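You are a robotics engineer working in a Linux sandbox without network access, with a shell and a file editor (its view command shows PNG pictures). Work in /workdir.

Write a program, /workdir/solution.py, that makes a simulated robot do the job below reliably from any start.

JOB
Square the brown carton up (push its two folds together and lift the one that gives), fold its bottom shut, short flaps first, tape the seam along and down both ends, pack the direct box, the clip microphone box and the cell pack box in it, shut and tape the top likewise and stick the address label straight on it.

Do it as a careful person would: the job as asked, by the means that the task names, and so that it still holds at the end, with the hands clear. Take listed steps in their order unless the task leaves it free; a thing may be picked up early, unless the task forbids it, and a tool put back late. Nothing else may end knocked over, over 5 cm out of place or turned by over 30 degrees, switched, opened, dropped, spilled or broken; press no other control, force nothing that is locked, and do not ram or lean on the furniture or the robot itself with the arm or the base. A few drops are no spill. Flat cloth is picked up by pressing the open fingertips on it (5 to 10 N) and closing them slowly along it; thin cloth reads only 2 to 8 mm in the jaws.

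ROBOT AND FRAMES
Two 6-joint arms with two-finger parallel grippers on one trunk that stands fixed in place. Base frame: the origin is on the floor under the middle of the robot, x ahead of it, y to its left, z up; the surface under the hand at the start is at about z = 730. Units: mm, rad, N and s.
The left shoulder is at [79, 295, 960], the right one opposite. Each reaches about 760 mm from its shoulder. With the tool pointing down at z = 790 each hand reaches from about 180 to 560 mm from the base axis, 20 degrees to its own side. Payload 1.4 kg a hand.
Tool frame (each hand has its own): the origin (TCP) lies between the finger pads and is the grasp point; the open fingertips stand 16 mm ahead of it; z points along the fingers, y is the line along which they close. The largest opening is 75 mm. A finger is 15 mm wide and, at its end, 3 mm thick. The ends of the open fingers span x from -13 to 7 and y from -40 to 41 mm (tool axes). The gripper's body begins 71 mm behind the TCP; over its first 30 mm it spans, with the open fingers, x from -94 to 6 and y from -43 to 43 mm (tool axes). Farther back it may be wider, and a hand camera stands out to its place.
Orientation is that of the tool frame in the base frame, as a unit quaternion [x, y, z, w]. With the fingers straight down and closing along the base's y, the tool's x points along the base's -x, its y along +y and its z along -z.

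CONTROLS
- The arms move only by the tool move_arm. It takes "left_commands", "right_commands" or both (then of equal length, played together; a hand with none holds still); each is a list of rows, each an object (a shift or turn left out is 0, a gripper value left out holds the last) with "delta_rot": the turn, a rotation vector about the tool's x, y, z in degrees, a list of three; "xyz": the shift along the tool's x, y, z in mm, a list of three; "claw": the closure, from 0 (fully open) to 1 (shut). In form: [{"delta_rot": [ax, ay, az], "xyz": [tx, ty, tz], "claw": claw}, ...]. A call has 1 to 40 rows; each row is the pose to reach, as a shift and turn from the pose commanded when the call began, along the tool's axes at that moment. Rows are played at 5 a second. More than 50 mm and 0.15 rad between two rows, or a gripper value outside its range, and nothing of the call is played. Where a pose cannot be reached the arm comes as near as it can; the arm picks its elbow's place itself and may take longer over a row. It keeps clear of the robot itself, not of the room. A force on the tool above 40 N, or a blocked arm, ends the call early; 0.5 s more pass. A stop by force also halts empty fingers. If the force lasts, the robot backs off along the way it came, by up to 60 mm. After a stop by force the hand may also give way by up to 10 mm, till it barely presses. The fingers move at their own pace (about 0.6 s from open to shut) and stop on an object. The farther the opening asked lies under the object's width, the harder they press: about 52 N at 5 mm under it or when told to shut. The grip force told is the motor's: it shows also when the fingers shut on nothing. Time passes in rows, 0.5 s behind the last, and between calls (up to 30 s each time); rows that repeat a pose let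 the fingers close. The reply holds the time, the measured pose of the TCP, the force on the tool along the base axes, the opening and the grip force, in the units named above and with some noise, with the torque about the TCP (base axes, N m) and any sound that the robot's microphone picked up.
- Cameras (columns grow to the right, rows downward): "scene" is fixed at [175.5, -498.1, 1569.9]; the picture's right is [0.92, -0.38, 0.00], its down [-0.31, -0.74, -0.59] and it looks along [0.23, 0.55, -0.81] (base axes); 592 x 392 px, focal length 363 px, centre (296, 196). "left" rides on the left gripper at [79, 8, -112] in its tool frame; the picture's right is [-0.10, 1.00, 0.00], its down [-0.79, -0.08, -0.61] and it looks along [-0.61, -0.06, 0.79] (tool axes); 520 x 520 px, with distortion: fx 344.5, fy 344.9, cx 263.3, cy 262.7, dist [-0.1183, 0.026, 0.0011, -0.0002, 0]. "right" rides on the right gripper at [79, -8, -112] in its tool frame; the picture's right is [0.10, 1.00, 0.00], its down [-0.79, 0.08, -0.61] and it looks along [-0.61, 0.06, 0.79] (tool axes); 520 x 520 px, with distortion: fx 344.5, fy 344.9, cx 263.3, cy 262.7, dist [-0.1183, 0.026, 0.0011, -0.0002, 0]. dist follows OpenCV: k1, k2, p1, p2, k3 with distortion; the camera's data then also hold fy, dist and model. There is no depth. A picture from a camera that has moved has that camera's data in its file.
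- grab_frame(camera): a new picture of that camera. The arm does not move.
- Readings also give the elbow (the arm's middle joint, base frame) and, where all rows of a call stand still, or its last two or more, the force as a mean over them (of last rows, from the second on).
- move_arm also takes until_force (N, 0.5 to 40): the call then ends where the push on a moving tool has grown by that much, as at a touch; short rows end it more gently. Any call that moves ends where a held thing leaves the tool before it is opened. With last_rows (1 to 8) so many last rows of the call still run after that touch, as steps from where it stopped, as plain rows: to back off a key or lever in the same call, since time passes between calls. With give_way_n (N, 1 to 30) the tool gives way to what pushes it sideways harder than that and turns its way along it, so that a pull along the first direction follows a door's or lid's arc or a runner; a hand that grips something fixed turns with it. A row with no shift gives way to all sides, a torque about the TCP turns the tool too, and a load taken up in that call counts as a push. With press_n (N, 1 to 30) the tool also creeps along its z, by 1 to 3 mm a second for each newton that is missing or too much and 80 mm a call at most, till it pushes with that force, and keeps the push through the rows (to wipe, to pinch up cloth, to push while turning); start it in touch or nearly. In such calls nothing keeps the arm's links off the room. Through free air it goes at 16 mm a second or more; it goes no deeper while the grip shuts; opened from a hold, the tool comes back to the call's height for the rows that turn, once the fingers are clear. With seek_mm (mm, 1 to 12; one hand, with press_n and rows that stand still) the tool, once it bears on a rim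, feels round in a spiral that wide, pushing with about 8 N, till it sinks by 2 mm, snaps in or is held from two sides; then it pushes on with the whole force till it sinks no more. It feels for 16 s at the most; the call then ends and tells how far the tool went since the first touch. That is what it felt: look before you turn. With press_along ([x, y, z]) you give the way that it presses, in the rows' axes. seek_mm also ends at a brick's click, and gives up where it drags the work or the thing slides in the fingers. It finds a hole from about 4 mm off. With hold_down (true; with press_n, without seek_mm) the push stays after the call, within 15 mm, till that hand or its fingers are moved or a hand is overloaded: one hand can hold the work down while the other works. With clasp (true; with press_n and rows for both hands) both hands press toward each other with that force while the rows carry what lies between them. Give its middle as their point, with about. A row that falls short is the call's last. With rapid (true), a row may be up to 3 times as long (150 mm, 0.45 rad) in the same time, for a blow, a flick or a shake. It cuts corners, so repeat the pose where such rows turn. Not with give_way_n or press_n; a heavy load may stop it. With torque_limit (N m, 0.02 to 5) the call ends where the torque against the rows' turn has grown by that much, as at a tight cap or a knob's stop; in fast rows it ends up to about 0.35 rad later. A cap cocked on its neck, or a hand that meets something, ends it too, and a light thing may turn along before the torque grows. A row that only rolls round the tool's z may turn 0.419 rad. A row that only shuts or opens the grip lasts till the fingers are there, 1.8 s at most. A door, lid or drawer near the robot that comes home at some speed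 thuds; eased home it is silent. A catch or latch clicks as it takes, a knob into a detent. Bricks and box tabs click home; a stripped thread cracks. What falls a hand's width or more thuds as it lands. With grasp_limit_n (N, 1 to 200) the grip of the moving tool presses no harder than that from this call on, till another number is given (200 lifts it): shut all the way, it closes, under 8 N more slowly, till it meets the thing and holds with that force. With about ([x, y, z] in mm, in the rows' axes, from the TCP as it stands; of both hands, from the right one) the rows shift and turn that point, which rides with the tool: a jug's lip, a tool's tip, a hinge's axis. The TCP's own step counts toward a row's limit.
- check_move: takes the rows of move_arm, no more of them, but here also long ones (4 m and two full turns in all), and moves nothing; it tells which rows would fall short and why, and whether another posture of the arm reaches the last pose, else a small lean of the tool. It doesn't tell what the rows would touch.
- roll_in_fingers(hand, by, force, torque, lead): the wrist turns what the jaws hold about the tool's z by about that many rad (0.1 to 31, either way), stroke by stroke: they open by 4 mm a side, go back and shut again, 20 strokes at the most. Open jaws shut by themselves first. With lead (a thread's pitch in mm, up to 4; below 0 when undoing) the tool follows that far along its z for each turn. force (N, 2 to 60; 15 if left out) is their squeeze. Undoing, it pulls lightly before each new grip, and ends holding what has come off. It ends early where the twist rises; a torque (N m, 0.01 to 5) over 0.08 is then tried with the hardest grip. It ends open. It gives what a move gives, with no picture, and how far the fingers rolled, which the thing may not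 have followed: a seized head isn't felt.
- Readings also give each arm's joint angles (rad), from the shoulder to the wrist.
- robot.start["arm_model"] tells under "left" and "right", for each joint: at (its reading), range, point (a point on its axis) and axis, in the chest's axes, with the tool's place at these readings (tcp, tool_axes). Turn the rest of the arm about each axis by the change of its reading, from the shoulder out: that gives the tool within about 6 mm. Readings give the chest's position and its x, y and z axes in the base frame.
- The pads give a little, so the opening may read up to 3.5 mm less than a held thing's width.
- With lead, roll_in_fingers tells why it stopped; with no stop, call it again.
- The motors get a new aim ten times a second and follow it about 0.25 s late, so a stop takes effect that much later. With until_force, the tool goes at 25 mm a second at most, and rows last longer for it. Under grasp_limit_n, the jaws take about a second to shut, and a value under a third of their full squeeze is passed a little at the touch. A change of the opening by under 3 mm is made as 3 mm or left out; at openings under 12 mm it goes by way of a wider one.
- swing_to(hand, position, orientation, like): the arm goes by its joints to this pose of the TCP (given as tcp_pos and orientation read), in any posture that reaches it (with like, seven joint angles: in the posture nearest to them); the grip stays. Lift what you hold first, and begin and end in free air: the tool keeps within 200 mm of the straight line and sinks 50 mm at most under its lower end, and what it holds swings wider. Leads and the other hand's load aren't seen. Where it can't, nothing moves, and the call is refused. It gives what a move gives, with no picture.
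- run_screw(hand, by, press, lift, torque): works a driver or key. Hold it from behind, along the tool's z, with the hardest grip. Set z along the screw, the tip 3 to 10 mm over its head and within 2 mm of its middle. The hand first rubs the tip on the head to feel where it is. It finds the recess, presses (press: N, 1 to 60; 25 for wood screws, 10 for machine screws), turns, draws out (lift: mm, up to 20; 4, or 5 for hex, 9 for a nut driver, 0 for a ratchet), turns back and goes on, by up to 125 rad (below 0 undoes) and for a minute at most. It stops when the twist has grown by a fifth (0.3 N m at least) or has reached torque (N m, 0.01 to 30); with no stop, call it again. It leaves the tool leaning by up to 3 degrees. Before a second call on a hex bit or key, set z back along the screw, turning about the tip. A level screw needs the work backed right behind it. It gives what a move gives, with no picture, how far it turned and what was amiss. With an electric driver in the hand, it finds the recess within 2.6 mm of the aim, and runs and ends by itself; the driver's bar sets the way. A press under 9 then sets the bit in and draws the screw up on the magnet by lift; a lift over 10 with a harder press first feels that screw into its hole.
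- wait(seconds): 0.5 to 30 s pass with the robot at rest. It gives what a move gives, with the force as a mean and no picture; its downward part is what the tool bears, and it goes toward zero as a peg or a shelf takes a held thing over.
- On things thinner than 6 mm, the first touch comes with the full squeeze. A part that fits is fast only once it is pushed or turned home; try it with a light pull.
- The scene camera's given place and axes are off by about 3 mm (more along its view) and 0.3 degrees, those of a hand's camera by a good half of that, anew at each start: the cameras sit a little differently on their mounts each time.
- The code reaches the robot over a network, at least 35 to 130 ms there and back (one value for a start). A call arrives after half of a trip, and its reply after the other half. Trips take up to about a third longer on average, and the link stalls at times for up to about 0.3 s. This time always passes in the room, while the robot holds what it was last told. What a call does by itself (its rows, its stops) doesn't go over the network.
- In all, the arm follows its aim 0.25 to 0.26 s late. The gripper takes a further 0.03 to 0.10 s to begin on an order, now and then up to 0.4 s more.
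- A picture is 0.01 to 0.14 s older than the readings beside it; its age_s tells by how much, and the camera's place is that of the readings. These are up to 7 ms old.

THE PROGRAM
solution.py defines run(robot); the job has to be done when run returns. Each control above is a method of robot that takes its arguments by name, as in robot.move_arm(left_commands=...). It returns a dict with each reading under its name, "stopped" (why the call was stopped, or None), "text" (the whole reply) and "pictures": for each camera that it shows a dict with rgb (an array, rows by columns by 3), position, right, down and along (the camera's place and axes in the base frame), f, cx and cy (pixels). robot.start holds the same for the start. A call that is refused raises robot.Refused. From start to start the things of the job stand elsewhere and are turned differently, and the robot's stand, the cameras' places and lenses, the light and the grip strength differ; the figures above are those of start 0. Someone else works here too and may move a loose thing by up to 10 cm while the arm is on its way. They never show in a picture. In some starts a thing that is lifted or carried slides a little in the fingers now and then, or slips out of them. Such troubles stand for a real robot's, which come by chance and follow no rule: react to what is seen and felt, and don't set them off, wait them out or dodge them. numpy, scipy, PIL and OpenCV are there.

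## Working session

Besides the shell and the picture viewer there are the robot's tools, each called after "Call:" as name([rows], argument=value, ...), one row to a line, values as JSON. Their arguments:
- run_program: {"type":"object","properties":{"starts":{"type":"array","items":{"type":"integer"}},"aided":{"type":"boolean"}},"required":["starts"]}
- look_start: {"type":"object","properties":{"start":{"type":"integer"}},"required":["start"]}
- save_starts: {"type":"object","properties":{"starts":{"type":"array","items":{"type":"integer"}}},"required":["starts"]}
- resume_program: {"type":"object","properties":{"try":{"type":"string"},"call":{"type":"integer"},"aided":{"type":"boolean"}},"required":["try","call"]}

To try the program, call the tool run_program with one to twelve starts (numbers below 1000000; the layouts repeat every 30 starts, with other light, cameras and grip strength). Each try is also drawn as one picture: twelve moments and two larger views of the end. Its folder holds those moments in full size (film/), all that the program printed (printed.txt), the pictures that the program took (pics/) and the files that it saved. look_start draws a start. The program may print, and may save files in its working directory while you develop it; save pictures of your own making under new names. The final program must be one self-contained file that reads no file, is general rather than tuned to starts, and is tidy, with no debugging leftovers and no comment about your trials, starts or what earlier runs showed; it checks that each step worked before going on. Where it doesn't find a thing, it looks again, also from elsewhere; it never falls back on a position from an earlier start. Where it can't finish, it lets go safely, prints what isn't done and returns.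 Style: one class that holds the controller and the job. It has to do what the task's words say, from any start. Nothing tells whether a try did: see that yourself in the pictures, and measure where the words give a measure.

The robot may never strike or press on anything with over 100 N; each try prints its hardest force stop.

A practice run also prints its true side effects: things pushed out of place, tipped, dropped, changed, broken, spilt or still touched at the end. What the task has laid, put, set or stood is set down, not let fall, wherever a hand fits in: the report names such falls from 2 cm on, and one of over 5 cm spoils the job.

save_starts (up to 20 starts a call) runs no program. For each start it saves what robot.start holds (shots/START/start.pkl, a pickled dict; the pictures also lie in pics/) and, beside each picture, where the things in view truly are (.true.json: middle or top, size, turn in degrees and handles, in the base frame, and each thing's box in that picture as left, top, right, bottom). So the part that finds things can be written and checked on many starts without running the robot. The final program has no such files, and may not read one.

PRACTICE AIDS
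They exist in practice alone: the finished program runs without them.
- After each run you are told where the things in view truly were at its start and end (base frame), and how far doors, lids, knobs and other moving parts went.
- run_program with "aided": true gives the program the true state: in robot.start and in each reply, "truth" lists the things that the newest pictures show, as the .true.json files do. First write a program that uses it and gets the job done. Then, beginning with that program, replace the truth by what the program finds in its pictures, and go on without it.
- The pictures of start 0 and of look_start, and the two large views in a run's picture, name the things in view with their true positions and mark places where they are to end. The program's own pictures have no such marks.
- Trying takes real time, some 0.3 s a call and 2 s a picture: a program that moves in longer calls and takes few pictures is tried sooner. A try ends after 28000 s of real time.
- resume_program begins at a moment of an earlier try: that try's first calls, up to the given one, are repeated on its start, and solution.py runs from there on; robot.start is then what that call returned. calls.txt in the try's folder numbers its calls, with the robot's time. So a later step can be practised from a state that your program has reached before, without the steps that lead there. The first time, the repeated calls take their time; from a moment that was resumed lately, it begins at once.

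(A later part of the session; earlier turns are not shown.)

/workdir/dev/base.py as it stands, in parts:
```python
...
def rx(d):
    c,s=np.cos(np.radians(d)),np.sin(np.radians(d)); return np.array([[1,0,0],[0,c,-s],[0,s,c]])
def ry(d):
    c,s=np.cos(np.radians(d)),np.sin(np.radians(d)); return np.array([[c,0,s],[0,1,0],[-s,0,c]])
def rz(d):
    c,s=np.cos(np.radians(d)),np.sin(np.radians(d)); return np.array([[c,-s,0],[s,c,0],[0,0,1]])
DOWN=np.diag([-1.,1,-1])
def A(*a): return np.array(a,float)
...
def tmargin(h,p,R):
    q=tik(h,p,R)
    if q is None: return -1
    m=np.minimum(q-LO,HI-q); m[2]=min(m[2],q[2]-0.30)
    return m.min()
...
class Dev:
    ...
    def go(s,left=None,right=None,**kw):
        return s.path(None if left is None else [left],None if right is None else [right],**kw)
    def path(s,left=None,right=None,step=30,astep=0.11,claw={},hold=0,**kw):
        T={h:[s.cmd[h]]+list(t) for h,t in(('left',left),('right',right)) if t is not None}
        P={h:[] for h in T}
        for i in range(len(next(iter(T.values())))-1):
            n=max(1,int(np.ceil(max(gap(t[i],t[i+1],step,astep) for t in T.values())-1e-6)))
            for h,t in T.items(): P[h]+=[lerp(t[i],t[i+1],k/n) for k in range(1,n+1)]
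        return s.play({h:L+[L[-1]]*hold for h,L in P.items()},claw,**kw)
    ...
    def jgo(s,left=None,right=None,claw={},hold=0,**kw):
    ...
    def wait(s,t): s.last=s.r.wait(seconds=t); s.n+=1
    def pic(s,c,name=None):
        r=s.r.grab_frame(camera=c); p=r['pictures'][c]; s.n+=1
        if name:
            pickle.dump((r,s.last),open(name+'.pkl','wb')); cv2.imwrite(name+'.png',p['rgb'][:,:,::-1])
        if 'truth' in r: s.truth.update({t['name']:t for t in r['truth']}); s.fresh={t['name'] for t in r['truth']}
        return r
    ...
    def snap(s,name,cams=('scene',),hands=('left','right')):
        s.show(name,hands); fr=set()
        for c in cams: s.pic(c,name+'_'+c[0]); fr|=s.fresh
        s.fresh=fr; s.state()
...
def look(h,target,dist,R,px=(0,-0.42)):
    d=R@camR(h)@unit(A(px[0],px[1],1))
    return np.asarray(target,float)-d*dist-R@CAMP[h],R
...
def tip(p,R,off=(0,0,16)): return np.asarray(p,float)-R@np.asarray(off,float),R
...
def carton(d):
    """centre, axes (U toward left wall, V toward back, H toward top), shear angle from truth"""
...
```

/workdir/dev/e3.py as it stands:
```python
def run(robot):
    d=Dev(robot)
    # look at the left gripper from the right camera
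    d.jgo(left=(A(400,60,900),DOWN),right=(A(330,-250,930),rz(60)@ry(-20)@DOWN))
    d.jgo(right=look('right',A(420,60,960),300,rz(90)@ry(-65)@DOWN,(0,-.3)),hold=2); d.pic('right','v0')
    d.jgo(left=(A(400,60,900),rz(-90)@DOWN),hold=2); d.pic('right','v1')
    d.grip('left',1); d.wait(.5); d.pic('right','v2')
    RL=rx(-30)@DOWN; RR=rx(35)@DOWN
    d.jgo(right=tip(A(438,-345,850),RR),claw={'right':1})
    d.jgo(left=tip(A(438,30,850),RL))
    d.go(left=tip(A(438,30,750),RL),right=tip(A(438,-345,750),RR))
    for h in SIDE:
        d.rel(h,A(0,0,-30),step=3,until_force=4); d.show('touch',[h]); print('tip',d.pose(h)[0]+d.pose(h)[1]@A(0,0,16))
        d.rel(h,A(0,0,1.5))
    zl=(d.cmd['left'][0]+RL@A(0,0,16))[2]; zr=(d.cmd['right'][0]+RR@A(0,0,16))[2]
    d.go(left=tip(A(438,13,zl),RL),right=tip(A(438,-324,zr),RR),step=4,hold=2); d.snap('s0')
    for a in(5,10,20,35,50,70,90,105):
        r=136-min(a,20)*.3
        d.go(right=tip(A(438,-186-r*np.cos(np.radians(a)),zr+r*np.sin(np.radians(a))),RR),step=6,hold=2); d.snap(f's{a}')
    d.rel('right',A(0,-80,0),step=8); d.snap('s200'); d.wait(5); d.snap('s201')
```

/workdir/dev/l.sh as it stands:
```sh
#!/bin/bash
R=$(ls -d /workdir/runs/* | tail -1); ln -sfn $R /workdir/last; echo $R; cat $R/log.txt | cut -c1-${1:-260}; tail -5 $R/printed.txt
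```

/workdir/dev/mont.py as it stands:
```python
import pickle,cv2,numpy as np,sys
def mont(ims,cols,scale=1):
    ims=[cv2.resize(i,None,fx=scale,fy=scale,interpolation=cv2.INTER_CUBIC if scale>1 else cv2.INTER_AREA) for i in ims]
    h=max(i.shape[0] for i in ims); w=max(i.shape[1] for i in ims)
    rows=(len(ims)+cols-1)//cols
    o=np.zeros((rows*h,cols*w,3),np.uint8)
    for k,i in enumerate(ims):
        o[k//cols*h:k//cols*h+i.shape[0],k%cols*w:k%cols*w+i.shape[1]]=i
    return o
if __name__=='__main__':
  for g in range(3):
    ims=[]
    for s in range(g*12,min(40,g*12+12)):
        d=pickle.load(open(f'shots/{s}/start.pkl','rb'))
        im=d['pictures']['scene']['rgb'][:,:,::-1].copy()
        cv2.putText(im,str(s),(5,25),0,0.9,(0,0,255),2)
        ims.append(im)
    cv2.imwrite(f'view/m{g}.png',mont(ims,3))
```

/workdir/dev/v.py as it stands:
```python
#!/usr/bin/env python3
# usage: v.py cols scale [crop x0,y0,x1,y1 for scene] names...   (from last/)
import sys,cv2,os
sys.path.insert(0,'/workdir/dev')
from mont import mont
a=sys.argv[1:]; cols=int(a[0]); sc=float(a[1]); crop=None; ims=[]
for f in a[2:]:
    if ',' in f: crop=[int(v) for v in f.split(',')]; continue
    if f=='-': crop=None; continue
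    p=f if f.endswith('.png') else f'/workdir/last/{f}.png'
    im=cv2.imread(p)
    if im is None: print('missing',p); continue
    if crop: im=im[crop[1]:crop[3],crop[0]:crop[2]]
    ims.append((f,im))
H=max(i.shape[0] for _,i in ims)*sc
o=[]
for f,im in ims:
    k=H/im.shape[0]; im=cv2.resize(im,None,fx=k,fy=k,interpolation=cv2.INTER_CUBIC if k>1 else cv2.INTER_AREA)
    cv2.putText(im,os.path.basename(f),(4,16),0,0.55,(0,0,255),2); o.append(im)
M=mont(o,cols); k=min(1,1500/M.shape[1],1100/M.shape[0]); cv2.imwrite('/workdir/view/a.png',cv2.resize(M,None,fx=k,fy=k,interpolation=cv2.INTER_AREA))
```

Call:
run_program(starts=[16], aided=true)

```text
start 16: the program ran to its end; ended at 23 s after 10 calls; force stops 0; side effects: post left is still touched; post right is still touched; post cells is still touched; picture: runs/017_start16/film.png
truly, at the start (base frame, mm): brown carton middle [438.0, -86.0, 732.0], turned -90.0 degrees; direct box middle [439.0, 210.0, 748.0], turned 133.0 degrees; brown carton inside top [393.0, -86.0, 803.0], turned -90.0 degrees; clip microphone box middle [405.0, 83.0, 746.0], turned -1.0 degrees; cell pack box middle [526.0, 56.0, 745.0], turned -176.0 degrees; address label middle [621.0, 104.0, 805.0], turned -90.0 degrees; brown carton front bottom flap middle [352.0, -86.0, 732.0], turned to 0.0 degrees (shut 90.0, open 0.0); brown carton left bottom flap middle [356.0, -56.0, 738.0], turned to 0.0 degrees (shut 90.0, open 0.0); brown carton back bottom flap middle [352.0, -226.0, 741.0], turned to 0.0 degrees (shut 90.0, open 0.0); brown carton left wall middle [438.0, -56.0, 738.0], turned to 2.0 degrees (shut 90.0, open 0.0); brown carton back wall middle [438.0, -226.0, 741.0], turned to 178.0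 degrees (shut 90.0, open 0.0); brown carton left top flap middle [520.0, -56.0, 738.0], turned to 0.0 degrees (shut 90.0, open 0.0); brown carton front top flap middle [524.0, -86.0, 732.0], turned to 0.0 degrees (shut 90.0, open 0.0); brown carton back top flap middle [524.0, -226.0, 741.0], turned to 0.0 degrees (shut 90.0, open 0.0); blue tape gun middle [462.0, -472.0, 759.0], turned 10.0 degrees; label feeder middle [659.0, 104.0, 767.0], turned -90.0 degrees
truly, at the end (base frame, mm): brown carton middle [442.0, -71.0, 762.0], turned -91.0 degrees; direct box middle [464.0, 288.0, 748.0], turned 156.0 degrees; brown carton inside top [397.0, -48.0, 831.0], turned -91.0 degrees; clip microphone box middle [428.0, 252.0, 746.0], turned -24.0 degrees; cell pack box middle [539.0, 52.0, 745.0], turned -170.0 degrees; address label middle [621.0, 104.0, 805.0], turned -90.0 degrees; brown carton left wall middle [442.0, -41.0, 759.0], turned to 2.0 degrees (shut 90.0, open 0.0); brown carton right wall middle [438.0, -232.0, 817.0], turned to 2.0 degrees (shut 90.0, open 0.0); brown carton left bottom flap middle [360.0, -39.0, 759.0], turned to 0.0 degrees (shut 90.0, open 0.0); brown carton left top flap middle [525.0, -42.0, 759.0], turned to 0.7 degrees (shut 90.0, open 0.0); brown carton back wall middle [439.0, -202.0, 814.0], turned to 178.0 degrees (shut 90.0, open 0.0); brown carton right bottom flap middle [356.0, -231.0, 817.0], turned to -0.0 degrees (shut 90.0, open 0.0); brown carton front bottom flap middle [355.0, -70.0, 762.0], turned to 0.0 degrees (shut 90.0, open 0.0); brown carton front top flap middle [528.0, -73.0, 762.0], turned to -0.4 degrees (shut 90.0, open 0.0); brown carton back top flap middle [525.0, -203.0, 814.0], turned to 0.0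 degrees (shut 90.0, open 0.0); brown carton back bottom flap middle [353.0, -200.0, 814.0], turned to 0.0 degrees (shut 90.0, open 0.0)
truly, parts that move: brown carton front bottom flap turns from 90 (shut) to 0 (open) degrees: 0 at the start, 0 to 0 on the way, 0 at the end; brown carton left bottom flap turns from 90 (shut) to 0 (open) degrees: 0 at the start, 0 to 0 on the way, 0 at the end; brown carton back bottom flap turns from 90 (shut) to 0 (open) degrees: 0 at the start, 0 to 0 on the way, 0 at the end; brown carton left wall turns from 90 (shut) to 0 (open) degrees: 2 at the start, 2 to 2 on the way, 2 at the end; brown carton back wall turns from 90 (shut) to 0 (open) degrees: 178 at the start, 178 to 178 on the way, 178 at the end; brown carton left top flap turns from 90 (shut) to 0 (open) degrees: 0 at the start, 0 to 0.7 on the way, 0.7 at the end; brown carton front top flap turns from 90 (shut) to 0 (open) degrees: 0 at the start, -0.4 to 0 on the way, -0.4 at the end; brown carton back top flap turns from 90 (shut) to 0 (open) degrees: 0 at the start, 0 to 0 on the way, 0 at the end
```

```bash
cd /workdir && dev/l.sh 220 | grep -v '^ *$'; python3 dev/v.py 3 1.3 150,130,480,392 s0_s p125_s q125_s p150_s q150_s r_s
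```

```text
/workdir/runs/017_start16
sq n=8 t=15.8 | l p=[438  19 745] e=[0 3 3] er=0.9 F=[-2  6  5] w=0.0 | r p=[ 437 -331  744] e=[-1 -7 -2] er=1.8 F=[ 1 -6  1] w=0.0
s0 n=9 t=22.5 | l p=[440  23 747] e=[2 7 4] er=2.1 F=[-1 16 10] w=0.0 | r p=[ 438 -297  851] e=[  0 -58 -18] er=17.2 F=[ -2 -24   7] w=0.0
    Bbf=0 Btf=0 Bw=178 Fbf=0 Ftf=-0 lbf=0 ltf=1 lw=2 C[ 440 -136  789.] U[ 0.02  0.95 -0.32] H[ 1   -0.02 -0  ]
missing /workdir/last/p125_s.png
missing /workdir/last/q125_s.png
missing /workdir/last/p150_s.png
missing /workdir/last/q150_s.png
missing /workdir/last/r_s.png[ WARN:0@0.014] global loadsave.cpp:275 findDecoder imread_('/workdir/last/p125_s.png'): can't open/read file: check file path/integrity
[ WARN:0@0.015] global loadsave.cpp:275 findDecoder imread_('/workdir/last/q125_s.png'): can't open/read file: check file path/integrity
[ WARN:0@0.015] global loadsave.cpp:275 findDecoder imread_('/workdir/last/p150_s.png'): can't open/read file: check file path/integrity
[ WARN:0@0.015] global loadsave.cpp:275 findDecoder imread_('/workdir/last/q150_s.png'): can't open/read file: check file path/integrity
[ WARN:0@0.015] global loadsave.cpp:275 findDecoder imread_('/workdir/last/r_s.png'): can't open/read file: check file path/integrity
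```

View /workdir/view/a.png

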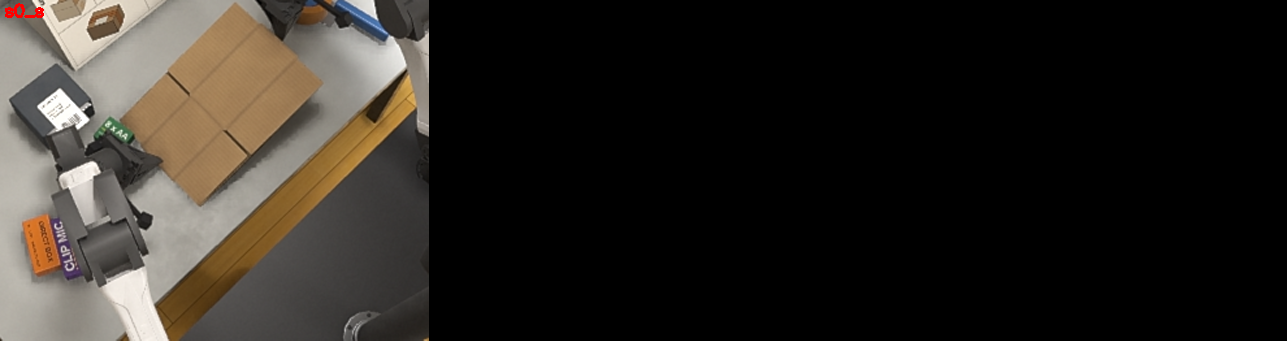

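```bash
cd /workdir && cat > dev/e8.py <<'E'

def run(robot):
    d=Dev(robot)
    d.jgo(left=(A(400,450,950),rz(30)@DOWN),right=(A(380,-300,900),DOWN))
    k=0
    for tgt,R,dist in((A(387,-326,738),rz(10)@ry(-55)@DOWN,190),(A(420,-326,738),rz(65)@ry(-55)@DOWN,190)):
        P=look('right',tgt,dist,R,(0,-.12)); print(P[0],tmargin('right',*P))
        if tmargin('right',*P)>0: d.jgo(right=P,hold=2); d.pic('right',f'v{k}')
        k+=1
    d.jgo(right=(A(380,-300,900),DOWN))
    for tgt,R,dist in((A(387,14,738),rz(-10)@ry(-55)@DOWN,190),):
        P=look('left',tgt,dist,R,(0,-.12)); print(P[0],tmargin('left',*P))
        if tmargin('left',*P)>0: d.jgo(left=P,hold=2); d.pic('left',f'v{k}')
E
python3 - <<'E'
import cv2,sys
sys.path.insert(0,'/workdir/dev')
from mont import mont
a=cv2.imread('/workdir/runs/012_start16/c1_l.png')[10:110,60:330]
b=cv2.imread('/workdir/runs/013_start16/p110_l.png')[0:200,60:330]
c=cv2.imread('/workdir/runs/013_start16/p110_l.png')[0:140,250:520]
import numpy as np
cv2.imwrite('/workdir/view/a.png',np.vstack([cv2.convertScaleAbs(cv2.resize(x,None,fx=4,fy=4,interpolation=cv2.INTER_CUBIC),alpha=1.5) for x in (a,c)]))
E
```

```text
(no output)
```

View /workdir/view/a.png

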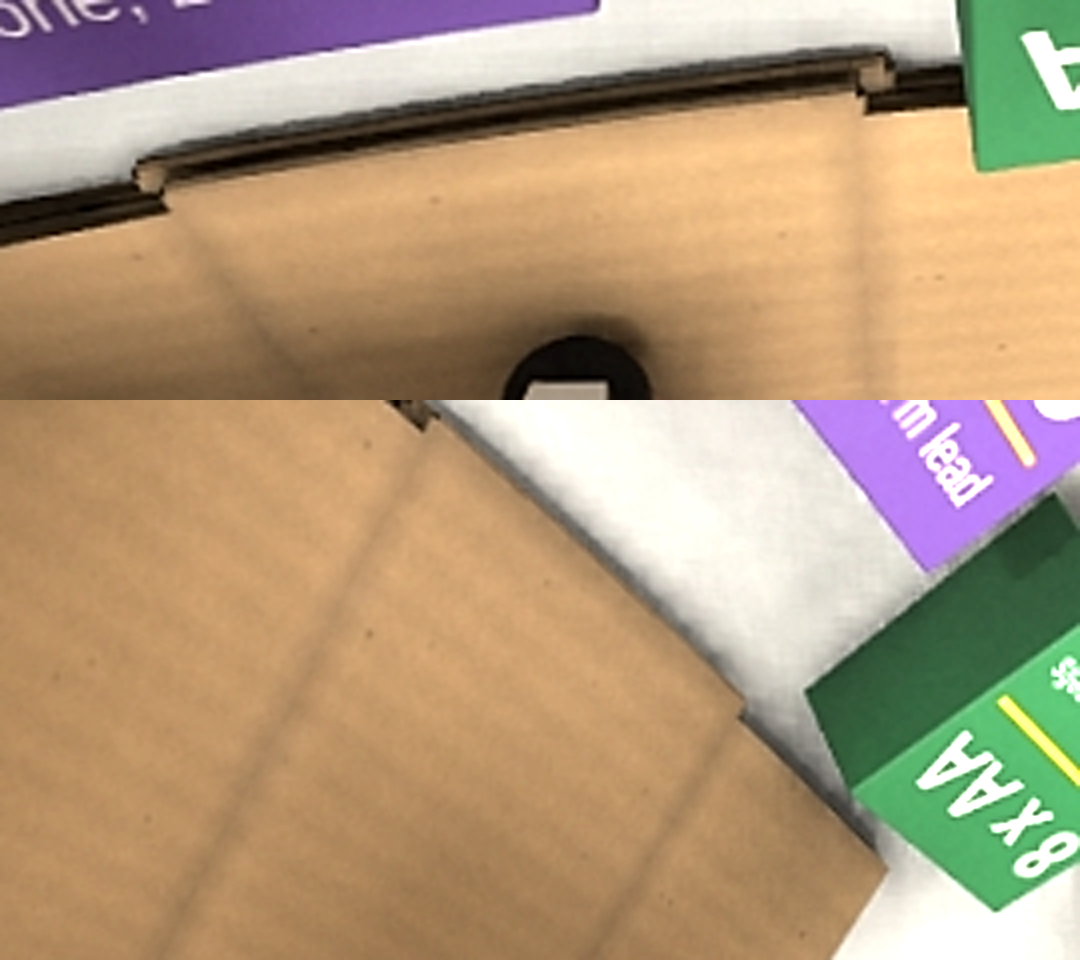

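```bash
cd /workdir && cat > dev/e7.py <<'E'

def run(robot):
    d=Dev(robot)
    RL=rx(-20)@DOWN; RR=rx(15)@DOWN
    d.jgo(left=tip(A(410,35,850),DOWN),right=tip(A(438,-345,850),RR),claw={'right':1,'left':1})
    d.go(left=tip(A(410,35,745),DOWN)); d.go(left=tip(A(425,230,745),DOWN),step=12); d.go(left=tip(A(425,200,820),DOWN))
    d.jgo(left=tip(A(420,40,800),RL))
    d.go(left=tip(A(420,30,750),RL),right=tip(A(438,-345,750),RR))
    d.go(left=tip(A(420,28,730),RL),right=tip(A(438,-343,733),RR),step=6)
    d.go(left=tip(A(420,3,730),RL),right=tip(A(438,-315,733),RR),step=4,hold=2); d.snap('sq',())
    def arc(a,r): return A(438,-186-r*np.cos(np.radians(a)),733+r*np.sin(np.radians(a)))
    for a in(5,10,20,30,45,70):
        d.go(right=tip(arc(a,129),RR),step=5,hold=1); d.snap(f's{a}')
        if a==45 and carton(d)[2]<10: return
    def arc(a,r,g=0): return A(438,-180-r*np.cos(np.radians(a))-g*np.sin(np.radians(a)),734+r*np.sin(np.radians(a))-g*np.cos(np.radians(a)))
    def P(a,g=0): return tip(arc(a,122,g),rx(np.interp(a,(40,90,150),(45,40,10)))@DOWN)
    a=70; d.go(left=tip(A(420,14,733),rx(-55)@DOWN),right=P(70,2),astep=.05)
    for top in(110,125,140,150):
        d.path(right=[P(b,2) for b in np.linspace(a,top,10)],step=9,hold=2); d.snap(f'p{top}',('scene',),['right']); a=max(top-75,38)
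        d.path(right=[P(b,10) for b in np.linspace(top,a,10)],step=9,hold=2); d.snap(f'q{top}',('scene',),['right'])
    d.wait(20); d.snap('r',('scene',))
E
cat dev/base.py dev/e7.py > solution.py
```

```text
(no output)
```

Call:
run_program(starts=[16], aided=true)

```text
start 16: the program ran to its end; ended at 24 s after 18 calls; force stops 0; side effects: post right is still touched; post left is still touched; picture: runs/018_start16/film.png
truly, at the start (base frame, mm): brown carton middle [438.0, -86.0, 732.0], turned -90.0 degrees; direct box middle [439.0, 210.0, 748.0], turned 133.0 degrees; brown carton inside top [393.0, -86.0, 803.0], turned -90.0 degrees; clip microphone box middle [405.0, 83.0, 746.0], turned -1.0 degrees; cell pack box middle [526.0, 56.0, 745.0], turned -176.0 degrees; address label middle [621.0, 104.0, 805.0], turned -90.0 degrees; brown carton front bottom flap middle [352.0, -86.0, 732.0], turned to 0.0 degrees (shut 90.0, open 0.0); brown carton left bottom flap middle [356.0, -56.0, 738.0], turned to 0.0 degrees (shut 90.0, open 0.0); brown carton back bottom flap middle [352.0, -226.0, 741.0], turned to 0.0 degrees (shut 90.0, open 0.0); brown carton left wall middle [438.0, -56.0, 738.0], turned to 2.0 degrees (shut 90.0, open 0.0); brown carton back wall middle [438.0, -226.0, 741.0], turned to 178.0 degrees (shut 90.0, open 0.0); brown carton left top flap middle [520.0, -56.0, 738.0], turned to 0.0 degrees (shut 90.0, open 0.0); brown carton front top flap middle [524.0, -86.0, 732.0], turned to 0.0 degrees (shut 90.0, open 0.0); brown carton back top flap middle [524.0, -226.0, 741.0], turned to 0.0 degrees (shut 90.0, open 0.0); blue tape gun middle [462.0, -472.0, 759.0], turned 10.0 degrees; label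 feeder middle [659.0, 104.0, 767.0], turned -90.0 degrees
truly, at the end (base frame, mm): brown carton middle [438.0, -79.0, 758.0], turned -89.0 degrees; direct box middle [464.0, 287.0, 748.0], turned 156.0 degrees; brown carton inside top [393.0, -62.0, 827.0], turned -89.0 degrees; clip microphone box middle [425.0, 253.0, 746.0], turned -24.0 degrees; cell pack box middle [526.0, 56.0, 745.0], turned -176.0 degrees; address label middle [621.0, 104.0, 805.0], turned -90.0 degrees; brown carton left wall middle [438.0, -48.0, 756.0], turned to 2.0 degrees (shut 90.0, open 0.0); brown carton right wall middle [442.0, -243.0, 804.0], turned to 2.0 degrees (shut 90.0, open 0.0); brown carton left bottom flap middle [355.0, -50.0, 756.0], turned to 0.0 degrees (shut 90.0, open 0.0); brown carton back wall middle [441.0, -212.0, 802.0], turned to 178.0 degrees (shut 90.0, open 0.0); brown carton right bottom flap middle [359.0, -244.0, 804.0], turned to -0.0 degrees (shut 90.0, open 0.0); brown carton left top flap middle [520.0, -47.0, 756.0], turned to 0.0 degrees (shut 90.0, open 0.0); brown carton front bottom flap middle [352.0, -81.0, 758.0], turned to 0.0 degrees (shut 90.0, open 0.0); brown carton back bottom flap middle [355.0, -214.0, 802.0], turned to 0.0 degrees (shut 90.0, open 0.0); brown carton back top flap middle [527.0, -210.0, 802.0], turned to 0.0 degrees (shut 90.0, open 0.0); brown carton front top flap middle [525.0, -77.0, 758.0], turned to 0.0 degrees (shut 90.0, open 0.0)
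truly, parts that move: brown carton front bottom flap turns from 90 (shut) to 0 (open) degrees: 0 at the start, 0 to 0 on the way, 0 at the end; brown carton left bottom flap turns from 90 (shut) to 0 (open) degrees: 0 at the start, 0 to 0 on the way, 0 at the end; brown carton back bottom flap turns from 90 (shut) to 0 (open) degrees: 0 at the start, 0 to 0 on the way, 0 at the end; brown carton left wall turns from 90 (shut) to 0 (open) degrees: 2 at the start, 2 to 2 on the way, 2 at the end; brown carton back wall turns from 90 (shut) to 0 (open) degrees: 178 at the start, 178 to 178 on the way, 178 at the end; brown carton left top flap turns from 90 (shut) to 0 (open) degrees: 0 at the start, 0 to 0 on the way, 0 at the end; brown carton front top flap turns from 90 (shut) to 0 (open) degrees: 0 at the start, 0 to 0 on the way, 0 at the end; brown carton back top flap turns from 90 (shut) to 0 (open) degrees: 0 at the start, 0 to 0 on the way, 0 at the end
```

```bash
cd /workdir && dev/l.sh 220 | grep -v '^ *$' | sed 's/Bbf=0 Btf=0//; s/Fbf=-*0 Ftf=-*0//'; python3 dev/v.py 3 1.0 150,130,480,392 s70_s p125_s q125_s p150_s q150_s r_s 2>/dev/null
```

```text
/workdir/runs/018_start16
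sq n=8 t=15.0 | l p=[419  18 744] e=[-1 10 -1] er=1.9 F=[-1  5  2] w=0.0 | r p=[ 439 -329  747] e=[  1 -10  -1] er=2.9 F=[ 2 -5  0] w=0.0
s5 n=9 t=16.3 | l p=[419  18 744] e=[-1 10 -1] er=2.0 F=[-1  6  1] w=0.0 | r p=[ 440 -329  757] e=[  2 -10  -2] er=3.0 F=[ 2 -4 -1] w=0.0
     Bw=178  lbf=0 ltf=0 lw=2 C[ 439 -154  742.] U[-0.01  1   -0.03] H[1   0.01 0  ]
s10 n=11 t=17.8 | l p=[419  18 744] e=[-1 10 -1] er=2.0 F=[-1  5  3] w=0.0 | r p=[ 440 -328  768] e=[  2 -10  -3] er=3.4 F=[ 0 -3 -1] w=0.0
     Bw=178  lbf=0 ltf=0 lw=2 C[ 439 -153  747.] U[-0.02  1   -0.07] H[1   0.02 0.01]
s20 n=13 t=19.6 | l p=[419  18 744] e=[-1 10 -1] er=2.0 F=[-1  4  3] w=0.0 | r p=[ 441 -325  789] e=[  3 -14  -4] er=3.6 F=[ 1 -4 -1] w=0.0
     Bw=178  lbf=0 ltf=0 lw=2 C[ 439 -152  758.] U[-0.01  0.99 -0.13] H[1   0.01 0  ]
s30 n=15 t=21.4 | l p=[419  19 744] e=[-1 10 -1] er=2.0 F=[0 4 2] w=0.0 | r p=[ 441 -321  809] e=[  3 -19  -3] er=5.2 F=[-0 -7 -0] w=0.0
     Bw=178  lbf=0 ltf=0 lw=2 C[ 439 -151  768.] U[-0.02  0.98 -0.19] H[1   0.02 0  ]
s45 n=17 t=23.6 | l p=[419  21 744] e=[-1 12 -1] er=2.6 F=[-0  6  4] w=0.0 | r p=[ 442 -310  836] e=[  4 -29  -4] er=8.3 F=[  2 -11   1] w=0.0
     Bw=178  lbf=0 ltf=0 lw=2 C[ 440 -145  781.] U[-0.02  0.96 -0.26] H[1   0.02 0  ]
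missing /workdir/last/s70_s.png
missing /workdir/last/p125_s.png
missing /workdir/last/q125_s.png
missing /workdir/last/p150_s.png
missing /workdir/last/q150_s.png
missing /workdir/last/r_s.png
```

View /workdir/view/a.png

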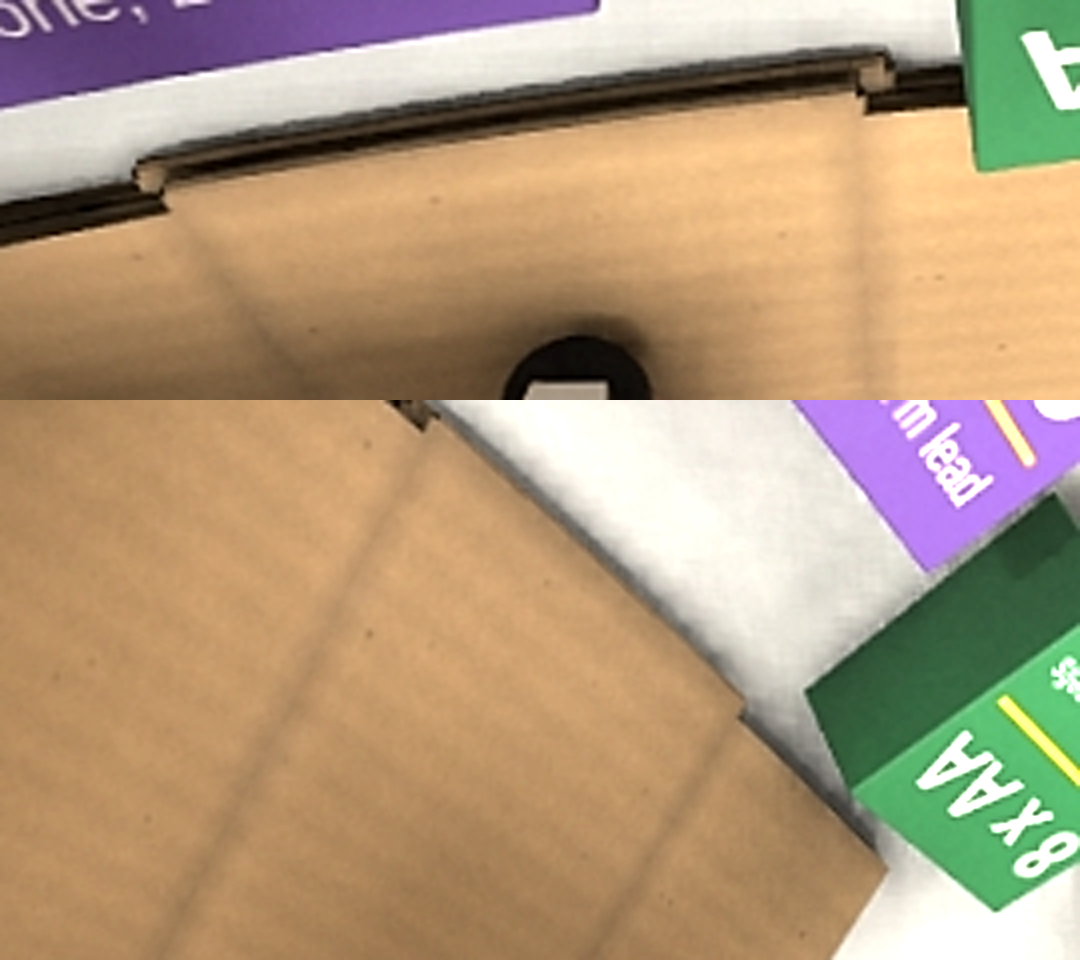

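```bash
cd /workdir
python3 - <<'E'
s=open('dev/e7.py').read()
s=s.replace("RL=rx(-20)@DOWN; RR=rx(15)@DOWN","RL=rx(-30)@DOWN; RR=rx(35)@DOWN").replace("730),RL","731),RL").replace("733),RR","734),RR").replace("733+r","734+r")
s=s.replace("if a==45 and carton(d)[2]<10: return","if a==70 and carton(d)[2]<10: return").replace("(5,10,20,30,45,70)","(10,20,30,40,50,60,70)")
open('dev/e7.py','w').write(s)
E
cat dev/base.py dev/e7.py > solution.py
```

```text
(no output)
```

Call:
run_program(starts=[16], aided=true)

```text
start 16: the program ran to its end; ended at 28 s after 22 calls; force stops 0; side effects: post is still touched; post right is still touched; post left is still touched; picture: runs/019_start16/film.png
truly, at the start (base frame, mm): brown carton middle [438.0, -86.0, 732.0], turned -90.0 degrees; direct box middle [439.0, 210.0, 748.0], turned 133.0 degrees; brown carton inside top [393.0, -86.0, 803.0], turned -90.0 degrees; clip microphone box middle [405.0, 83.0, 746.0], turned -1.0 degrees; cell pack box middle [526.0, 56.0, 745.0], turned -176.0 degrees; address label middle [621.0, 104.0, 805.0], turned -90.0 degrees; brown carton front bottom flap middle [352.0, -86.0, 732.0], turned to 0.0 degrees (shut 90.0, open 0.0); brown carton left bottom flap middle [356.0, -56.0, 738.0], turned to 0.0 degrees (shut 90.0, open 0.0); brown carton back bottom flap middle [352.0, -226.0, 741.0], turned to 0.0 degrees (shut 90.0, open 0.0); brown carton left wall middle [438.0, -56.0, 738.0], turned to 2.0 degrees (shut 90.0, open 0.0); brown carton back wall middle [438.0, -226.0, 741.0], turned to 178.0 degrees (shut 90.0, open 0.0); brown carton left top flap middle [520.0, -56.0, 738.0], turned to 0.0 degrees (shut 90.0, open 0.0); brown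 carton front top flap middle [524.0, -86.0, 732.0], turned to 0.0 degrees (shut 90.0, open 0.0); brown carton back top flap middle [524.0, -226.0, 741.0], turned to 0.0 degrees (shut 90.0, open 0.0); blue tape gun middle [462.0, -472.0, 759.0], turned 10.0 degrees; label feeder middle [659.0, 104.0, 767.0], turned -90.0 degrees
truly, at the end (base frame, mm): brown carton middle [440.0, -72.0, 762.0], turned -86.0 degrees; direct box middle [463.0, 288.0, 748.0], turned 157.0 degrees; brown carton inside top [394.0, -53.0, 831.0], turned -86.0 degrees; clip microphone box middle [427.0, 252.0, 746.0], turned -23.0 degrees; cell pack box middle [526.0, 56.0, 745.0], turned -176.0 degrees; address label middle [621.0, 104.0, 805.0], turned -90.0 degrees; brown carton left wall middle [438.0, -42.0, 759.0], turned to 2.0 degrees (shut 90.0, open 0.0); brown carton right wall middle [451.0, -233.0, 817.0], turned to 2.0 degrees (shut 90.0, open 0.0); brown carton left bottom flap middle [356.0, -47.0, 759.0], turned to 0.0 degrees (shut 90.0, open 0.0); brown carton back wall middle [449.0, -202.0, 813.0], turned to 178.0 degrees (shut 90.0, open 0.0); brown carton right bottom flap middle [369.0, -239.0, 816.0], turned to -0.0 degrees (shut 90.0, open 0.0); brown carton left top flap middle [520.0, -36.0, 759.0], turned to 0.0 degrees (shut 90.0, open 0.0); brown carton front bottom flap middle [354.0, -78.0, 762.0], turned to 0.0 degrees (shut 90.0, open 0.0); brown carton back top flap middle [535.0, -196.0, 814.0], turned to 0.0 degrees (shut 90.0, open 0.0); brown carton back bottom flap middle [363.0, -208.0, 813.0], turned to 0.0 degrees (shut 90.0, open 0.0); brown carton front top flap middle [526.0, -66.0, 763.0], turned to 0.0 degrees (shut 90.0, open 0.0)
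truly, parts that move: brown carton front bottom flap turns from 90 (shut) to 0 (open) degrees: 0 at the start, 0 to 0 on the way, 0 at the end; brown carton left bottom flap turns from 90 (shut) to 0 (open) degrees: 0 at the start, 0 to 0 on the way, 0 at the end; brown carton back bottom flap turns from 90 (shut) to 0 (open) degrees: 0 at the start, 0 to 0 on the way, 0 at the end; brown carton left wall turns from 90 (shut) to 0 (open) degrees: 2 at the start, 2 to 2 on the way, 2 at the end; brown carton back wall turns from 90 (shut) to 0 (open) degrees: 178 at the start, 178 to 178 on the way, 178 at the end; brown carton left top flap turns from 90 (shut) to 0 (open) degrees: 0 at the start, 0 to 0 on the way, 0 at the end; brown carton front top flap turns from 90 (shut) to 0 (open) degrees: 0 at the start, 0 to 0 on the way, 0 at the end; brown carton back top flap turns from 90 (shut) to 0 (open) degrees: 0 at the start, 0 to 0 on the way, 0 at the end
```

```bash
cd /workdir && dev/l.sh 220 | grep -v '^ *$' | sed 's/Bbf=0 Btf=0//; s/Fbf=-*0 Ftf=-*0//'
```

```text
/workdir/runs/019_start16
sq n=8 t=15.2 | l p=[419  20 744] e=[-1  9 -1] er=1.6 F=[-2  6  4] w=0.0 | r p=[ 439 -333  746] e=[ 1 -9 -2] er=2.6 F=[-0 -6  2] w=0.0
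s10 n=9 t=17.0 | l p=[419  20 744] e=[-1  9 -1] er=1.7 F=[-1  5  4] w=0.0 | r p=[ 441 -333  764] e=[  3 -10  -6] er=3.5 F=[ 2 -5 -0] w=0.0
     Bw=178  lbf=0 ltf=0 lw=2 C[ 439 -154  746.] U[-0.01  1   -0.06] H[ 1    0.01 -0  ]
s20 n=11 t=18.8 | l p=[419  20 744] e=[-1  9 -1] er=1.8 F=[-1  7  6] w=0.0 | r p=[ 443 -330  783] e=[  5 -13  -8] er=4.8 F=[ 1 -7  0] w=0.0
     Bw=178  lbf=0 ltf=0 lw=2 C[ 440 -153  756.] U[-0.02  0.99 -0.12] H[1   0.02 0  ]
s30 n=13 t=20.6 | l p=[419  21 744] e=[-1 10 -1] er=1.9 F=[-0  7  6] w=0.0 | r p=[ 443 -326  802] e=[  5 -19  -9] er=5.4 F=[ 1 -9  0] w=0.0
     Bw=178  lbf=0 ltf=0 lw=2 C[ 440 -151  765.] U[-0.02  0.98 -0.18] H[ 1    0.02 -0  ]
s40 n=15 t=22.4 | l p=[419  21 744] e=[-1 10 -1] er=2.0 F=[0 8 6] w=0.0 | r p=[ 446 -320  819] e=[  8 -26 -11] er=7.8 F=[  2 -12   2] w=0.0
     Bw=178  lbf=0 ltf=0 lw=2 C[ 442 -149  773.] U[-0.03  0.98 -0.22] H[1   0.03 0  ]
s50 n=17 t=24.2 | l p=[419  24 743] e=[-1 13 -2] er=2.9 F=[-0  8  5] w=0.0 | r p=[ 447 -310  833] e=[  9 -32 -13] er=9.8 F=[  1 -16   3] w=0.0
     Bw=178  lbf=0 ltf=0 lw=2 C[ 441 -143  781.] U[-0.04  0.96 -0.27] H[1   0.04 0  ]
s60 n=19 t=26.0 | l p=[419  25 742] e=[-1 14 -2] er=3.1 F=[-0  9  7] w=0.0 | r p=[ 450 -304  843] e=[ 12 -44 -16] er=13.4 F=[  1 -18   5] w=0.0
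     Bw=178  lbf=0 ltf=0 lw=2 C[ 443 -140  786.] U[-0.05  0.95 -0.3 ] H[1   0.05 0  ]
s70 n=21 t=27.8 | l p=[418  26 742] e=[-2 15 -2] er=3.4 F=[ 0 11  9] w=0.0 | r p=[ 454 -297  849] e=[ 16 -57 -20] er=17.8 F=[  3 -24   8] w=0.0
     Bw=178  lbf=0 ltf=0 lw=2 C[ 445 -137  789.] U[-0.07  0.95 -0.31] H[1   0.07 0  ]
```

```bash
cd /workdir && cat > dev/e7.py <<'E'

def run(robot):
    d=Dev(robot)
    RL=rx(15)@DOWN; RR=rx(5)@DOWN
    d.jgo(left=tip(A(410,35,850),DOWN),right=tip(A(438,-345,850),RR),claw={'right':1,'left':1})
    d.go(left=tip(A(410,35,745),DOWN)); d.go(left=tip(A(425,230,745),DOWN),step=12); d.go(left=tip(A(425,200,820),DOWN))
    d.jgo(left=tip(A(435,40,800),RL))
    d.go(left=tip(A(435,30,750),RL),right=tip(A(438,-345,750),RR))
    d.go(left=tip(A(435,28,730),RL),right=tip(A(438,-343,733),RR),step=6)
    d.go(left=tip(A(435,8,730),RL),right=tip(A(438,-318,733),RR),step=4,hold=2); d.snap('sq',())
    def arc(a,r): return A(438,-186-r*np.cos(np.radians(a)),733+r*np.sin(np.radians(a)))
    for a in(5,10,20,30,40,50,60):
        d.go(right=tip(arc(a,131),RR),step=5,hold=1); d.snap(f's{a}')
        if carton(d)[2]>10: break
    else: return
    d.go(left=tip(A(435,14,731),rx(-30)@DOWN),right=tip(arc(a,131),rx(30)@DOWN),astep=.05); d.snap('s')
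    def arc(a,r,g=0): return A(438,-180-r*np.cos(np.radians(a))-g*np.sin(np.radians(a)),734+r*np.sin(np.radians(a))-g*np.cos(np.radians(a)))
    def P(a,g=0): return tip(arc(a,125,g),rx(np.interp(a,(40,90,150),(40,40,10)))@DOWN)
    d.path(right=[P(b,2) for b in np.linspace(a,70,10)],step=9); d.snap('s70')
    a=70; d.go(left=tip(A(425,14,733),rx(-55)@DOWN),right=P(70,2),astep=.05)
    for top in(110,125,140,150):
        d.path(right=[P(b,2) for b in np.linspace(a,top,10)],step=9,hold=2); d.snap(f'p{top}',('scene',),['right']); a=max(top-75,38)
        d.path(right=[P(b,10) for b in np.linspace(top,a,10)],step=9,hold=2); d.snap(f'q{top}',('scene',),['right'])
    d.wait(20); d.snap('r',('scene',))
E
cat dev/base.py dev/e7.py > solution.py
```

```text
(no output)
```

Call:
run_program(starts=[16], aided=true)

```text
start 16: the program crashed; ended at 13 s after 7 calls; force stops 0; side effects: none; picture: runs/020_start16/film.png
truly, at the start (base frame, mm): brown carton middle [438.0, -86.0, 732.0], turned -90.0 degrees; direct box middle [439.0, 210.0, 748.0], turned 133.0 degrees; brown carton inside top [393.0, -86.0, 803.0], turned -90.0 degrees; clip microphone box middle [405.0, 83.0, 746.0], turned -1.0 degrees; cell pack box middle [526.0, 56.0, 745.0], turned -176.0 degrees; address label middle [621.0, 104.0, 805.0], turned -90.0 degrees; brown carton front bottom flap middle [352.0, -86.0, 732.0], turned to 0.0 degrees (shut 90.0, open 0.0); brown carton left bottom flap middle [356.0, -56.0, 738.0], turned to 0.0 degrees (shut 90.0, open 0.0); brown carton back bottom flap middle [352.0, -226.0, 741.0], turned to 0.0 degrees (shut 90.0, open 0.0); brown carton left wall middle [438.0, -56.0, 738.0], turned to 2.0 degrees (shut 90.0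, open 0.0); brown carton back wall middle [438.0, -226.0, 741.0], turned to 178.0 degrees (shut 90.0, open 0.0); brown carton left top flap middle [520.0, -56.0, 738.0], turned to 0.0 degrees (shut 90.0, open 0.0); brown carton front top flap middle [524.0, -86.0, 732.0], turned to 0.0 degrees (shut 90.0, open 0.0); brown carton back top flap middle [524.0, -226.0, 741.0], turned to 0.0 degrees (shut 90.0, open 0.0); blue tape gun middle [462.0, -472.0, 759.0], turned 10.0 degrees; label feeder middle [659.0, 104.0, 767.0], turned -90.0 degrees
truly, at the end (base frame, mm): brown carton middle [438.0, -86.0, 732.0], turned -90.0 degrees; direct box middle [462.0, 289.0, 748.0], turned 157.0 degrees; brown carton inside top [393.0, -86.0, 803.0], turned -90.0 degrees; clip microphone box middle [427.0, 253.0, 746.0], turned -23.0 degrees; cell pack box middle [526.0, 56.0, 745.0], turned -176.0 degrees; address label middle [621.0, 104.0, 805.0], turned -90.0 degrees; brown carton left wall middle [438.0, -56.0, 738.0], turned to 2.0 degrees (shut 90.0, open 0.0); brown carton right wall middle [438.0, -256.0, 734.0], turned to 2.0 degrees (shut 90.0, open 0.0); brown carton left bottom flap middle [356.0, -56.0, 738.0], turned to 0.0 degrees (shut 90.0, open 0.0); brown carton back wall middle [438.0, -226.0, 741.0], turned to 178.0 degrees (shut 90.0, open 0.0); brown carton left top flap middle [520.0, -56.0, 738.0], turned to 0.0 degrees (shut 90.0, open 0.0); brown carton right bottom flap middle [355.0, -256.0, 734.0], turned to -0.0 degrees (shut 90.0, open 0.0); blue tape gun middle [462.0, -472.0, 759.0], turned 10.0 degrees; brown carton front bottom flap middle [352.0, -86.0, 732.0], turned to 0.0 degrees (shut 90.0, open 0.0); brown carton front top flap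 middle [524.0, -86.0, 732.0], turned to 0.0 degrees (shut 90.0, open 0.0); brown carton back bottom flap middle [352.0, -226.0, 741.0], turned to 0.0 degrees (shut 90.0, open 0.0)
truly, parts that move: brown carton front bottom flap turns from 90 (shut) to 0 (open) degrees: 0 at the start, 0 to 0 on the way, 0 at the end; brown carton left bottom flap turns from 90 (shut) to 0 (open) degrees: 0 at the start, 0 to 0 on the way, 0 at the end; brown carton back bottom flap turns from 90 (shut) to 0 (open) degrees: 0 at the start, 0 to 0 on the way, 0 at the end; brown carton left wall turns from 90 (shut) to 0 (open) degrees: 2 at the start, 2 to 2 on the way, 2 at the end; brown carton back wall turns from 90 (shut) to 0 (open) degrees: 178 at the start, 178 to 178 on the way, 178 at the end; brown carton left top flap turns from 90 (shut) to 0 (open) degrees: 0 at the start, 0 to 0 on the way, 0 at the end; brown carton front top flap turns from 90 (shut) to 0 (open) degrees: 0 at the start, 0 to 0 on the way, 0 at the end; brown carton back top flap turns from 90 (shut) to 0 (open) degrees: 0 at the start, 0 to 0 on the way, 0 at the end
Traceback (most recent call last):
  File "solution.py", line 223, in run
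    d.go(left=tip(A(435,8,730),RL),right=tip(A(438,-318,733),RR),step=4,hold=2); d.snap('sq',())
    ~~~~^^^^^^^^^^^^^^^^^^^^^^^^^^^^^^^^^^^^^^^^^^^^^^^^^^^^^^^^^^^^^^^^^^^^^^^
  File "solution.py", line 96, in go
    return s.path(None if left is None else [left],None if right is None else [right],**kw)
           ~~~~~~^^^^^^^^^^^^^^^^^^^^^^^^^^^^^^^^^^^^^^^^^^^^^^^^^^^^^^^^^^^^^^^^^^^^^^^^^^
  File "solution.py", line 103, in path
    return s.play({h:L+[L[-1]]*hold for h,L in P.items()},claw,**kw)
           ~~~~~~^^^^^^^^^^^^^^^^^^^^^^^^^^^^^^^^^^^^^^^^^^^^^^^^^^^
  File "solution.py", line 120, in play
    if tmargin(h,p,R)<0.0: raise Exception(f'unreachable {h} {p} {tik(h,p,R)}')
                           ^^^^^^^^^^^^^^^^^^^^^^^^^^^^^^^^^^^^^^^^^^^^^^^^^^^^
Exception: unreachable left [435.    15.29 745.45] None
```

```bash
cd /workdir && dev/l.sh 220 | grep -v '^ *$' | sed 's/Bbf=0 Btf=0//; s/Fbf=-*0 Ftf=-*0//'
```

```text
/workdir/runs/020_start16
           ~~~~~~^^^^^^^^^^^^^^^^^^^^^^^^^^^^^^^^^^^^^^^^^^^^^^^^^^^
  File "solution.py", line 120, in play
    if tmargin(h,p,R)<0.0: raise Exception(f'unreachable {h} {p} {tik(h,p,R)}')
                           ^^^^^^^^^^^^^^^^^^^^^^^^^^^^^^^^^^^^^^^^^^^^^^^^^^^^
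Exception: unreachable left [435.    15.29 745.45] None
```

```bash
cd /workdir && sed -i 's/RL=rx(15)@DOWN; RR=rx(5)@DOWN/RL=rx(15)@ry(-22)@DOWN; RR=rx(5)@DOWN/' dev/e7.py && cat dev/base.py dev/e7.py > solution.py
```

```text
(no output)
```

Call:
run_program(starts=[16], aided=true)

```text
start 16: the program ran to its end; ended at 27 s after 22 calls; force stops 0; side effects: post right is still touched; post left is still touched; picture: runs/021_start16/film.png
truly, at the start (base frame, mm): brown carton middle [438.0, -86.0, 732.0], turned -90.0 degrees; direct box middle [439.0, 210.0, 748.0], turned 133.0 degrees; brown carton inside top [393.0, -86.0, 803.0], turned -90.0 degrees; clip microphone box middle [405.0, 83.0, 746.0], turned -1.0 degrees; cell pack box middle [526.0, 56.0, 745.0], turned -176.0 degrees; address label middle [621.0, 104.0, 805.0], turned -90.0 degrees; brown carton front bottom flap middle [352.0, -86.0, 732.0], turned to 0.0 degrees (shut 90.0, open 0.0); brown carton left bottom flap middle [356.0, -56.0, 738.0], turned to 0.0 degrees (shut 90.0, open 0.0); brown carton back bottom flap middle [352.0, -226.0, 741.0], turned to 0.0 degrees (shut 90.0, open 0.0); brown carton left wall middle [438.0, -56.0, 738.0], turned to 2.0 degrees (shut 90.0, open 0.0); brown carton back wall middle [438.0, -226.0, 741.0], turned to 178.0 degrees (shut 90.0, open 0.0); brown carton left top flap middle [520.0, -56.0, 738.0], turned to 0.0 degrees (shut 90.0, open 0.0); brown carton front top flap middle [524.0, -86.0, 732.0], turned to 0.0 degrees (shut 90.0, open 0.0); brown carton back top flap middle [524.0, -226.0, 741.0], turned to 0.0 degrees (shut 90.0, open 0.0); blue tape gun middle [462.0, -472.0, 759.0], turned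 10.0 degrees; label feeder middle [659.0, 104.0, 767.0], turned -90.0 degrees
truly, at the end (base frame, mm): brown carton middle [434.0, -58.0, 765.0], turned -89.0 degrees; direct box middle [464.0, 288.0, 748.0], turned 156.0 degrees; brown carton inside top [389.0, -34.0, 833.0], turned -89.0 degrees; clip microphone box middle [430.0, 252.0, 746.0], turned -24.0 degrees; cell pack box middle [526.0, 63.0, 745.0], turned -180.0 degrees; address label middle [621.0, 104.0, 805.0], turned -90.0 degrees; brown carton left wall middle [434.0, -27.0, 761.0], turned to 2.0 degrees (shut 90.0, open 0.0); brown carton right wall middle [435.0, -217.0, 825.0], turned to 2.0 degrees (shut 90.0, open 0.0); brown carton left bottom flap middle [351.0, -28.0, 761.0], turned to 0.0 degrees (shut 90.0, open 0.0); brown carton back wall middle [435.0, -186.0, 820.0], turned to 178.0 degrees (shut 90.0, open 0.0); brown carton left top flap middle [516.0, -26.0, 761.0], turned to 0.2 degrees (shut 90.0, open 0.0); brown carton right bottom flap middle [353.0, -218.0, 825.0], turned to -0.0 degrees (shut 90.0, open 0.0); brown carton front bottom flap middle [348.0, -58.0, 765.0], turned to -0.0 degrees (shut 90.0, open 0.0); brown carton front top flap middle [520.0, -57.0, 765.0], turned to -0.0 degrees (shut 90.0, open 0.0); brown carton back bottom flap middle [349.0, -187.0, 820.0], turned to 0.0 degrees (shut 90.0, open 0.0); brown carton back top flap middle [521.0, -186.0, 820.0], turned to 0.0 degrees (shut 90.0, open 0.0)
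truly, parts that move: brown carton front bottom flap turns from 90 (shut) to 0 (open) degrees: 0 at the start, 0 to 0 on the way, -0 at the end; brown carton left bottom flap turns from 90 (shut) to 0 (open) degrees: 0 at the start, 0 to 0 on the way, 0 at the end; brown carton back bottom flap turns from 90 (shut) to 0 (open) degrees: 0 at the start, 0 to 0 on the way, 0 at the end; brown carton left wall turns from 90 (shut) to 0 (open) degrees: 2 at the start, 2 to 2 on the way, 2 at the end; brown carton back wall turns from 90 (shut) to 0 (open) degrees: 178 at the start, 178 to 178 on the way, 178 at the end; brown carton left top flap turns from 90 (shut) to 0 (open) degrees: 0 at the start, 0 to 0.2 on the way, 0.2 at the end; brown carton front top flap turns from 90 (shut) to 0 (open) degrees: 0 at the start, 0 to 0 on the way, -0 at the end; brown carton back top flap turns from 90 (shut) to 0 (open) degrees: 0 at the start, 0 to 0 on the way, 0 at the end
```

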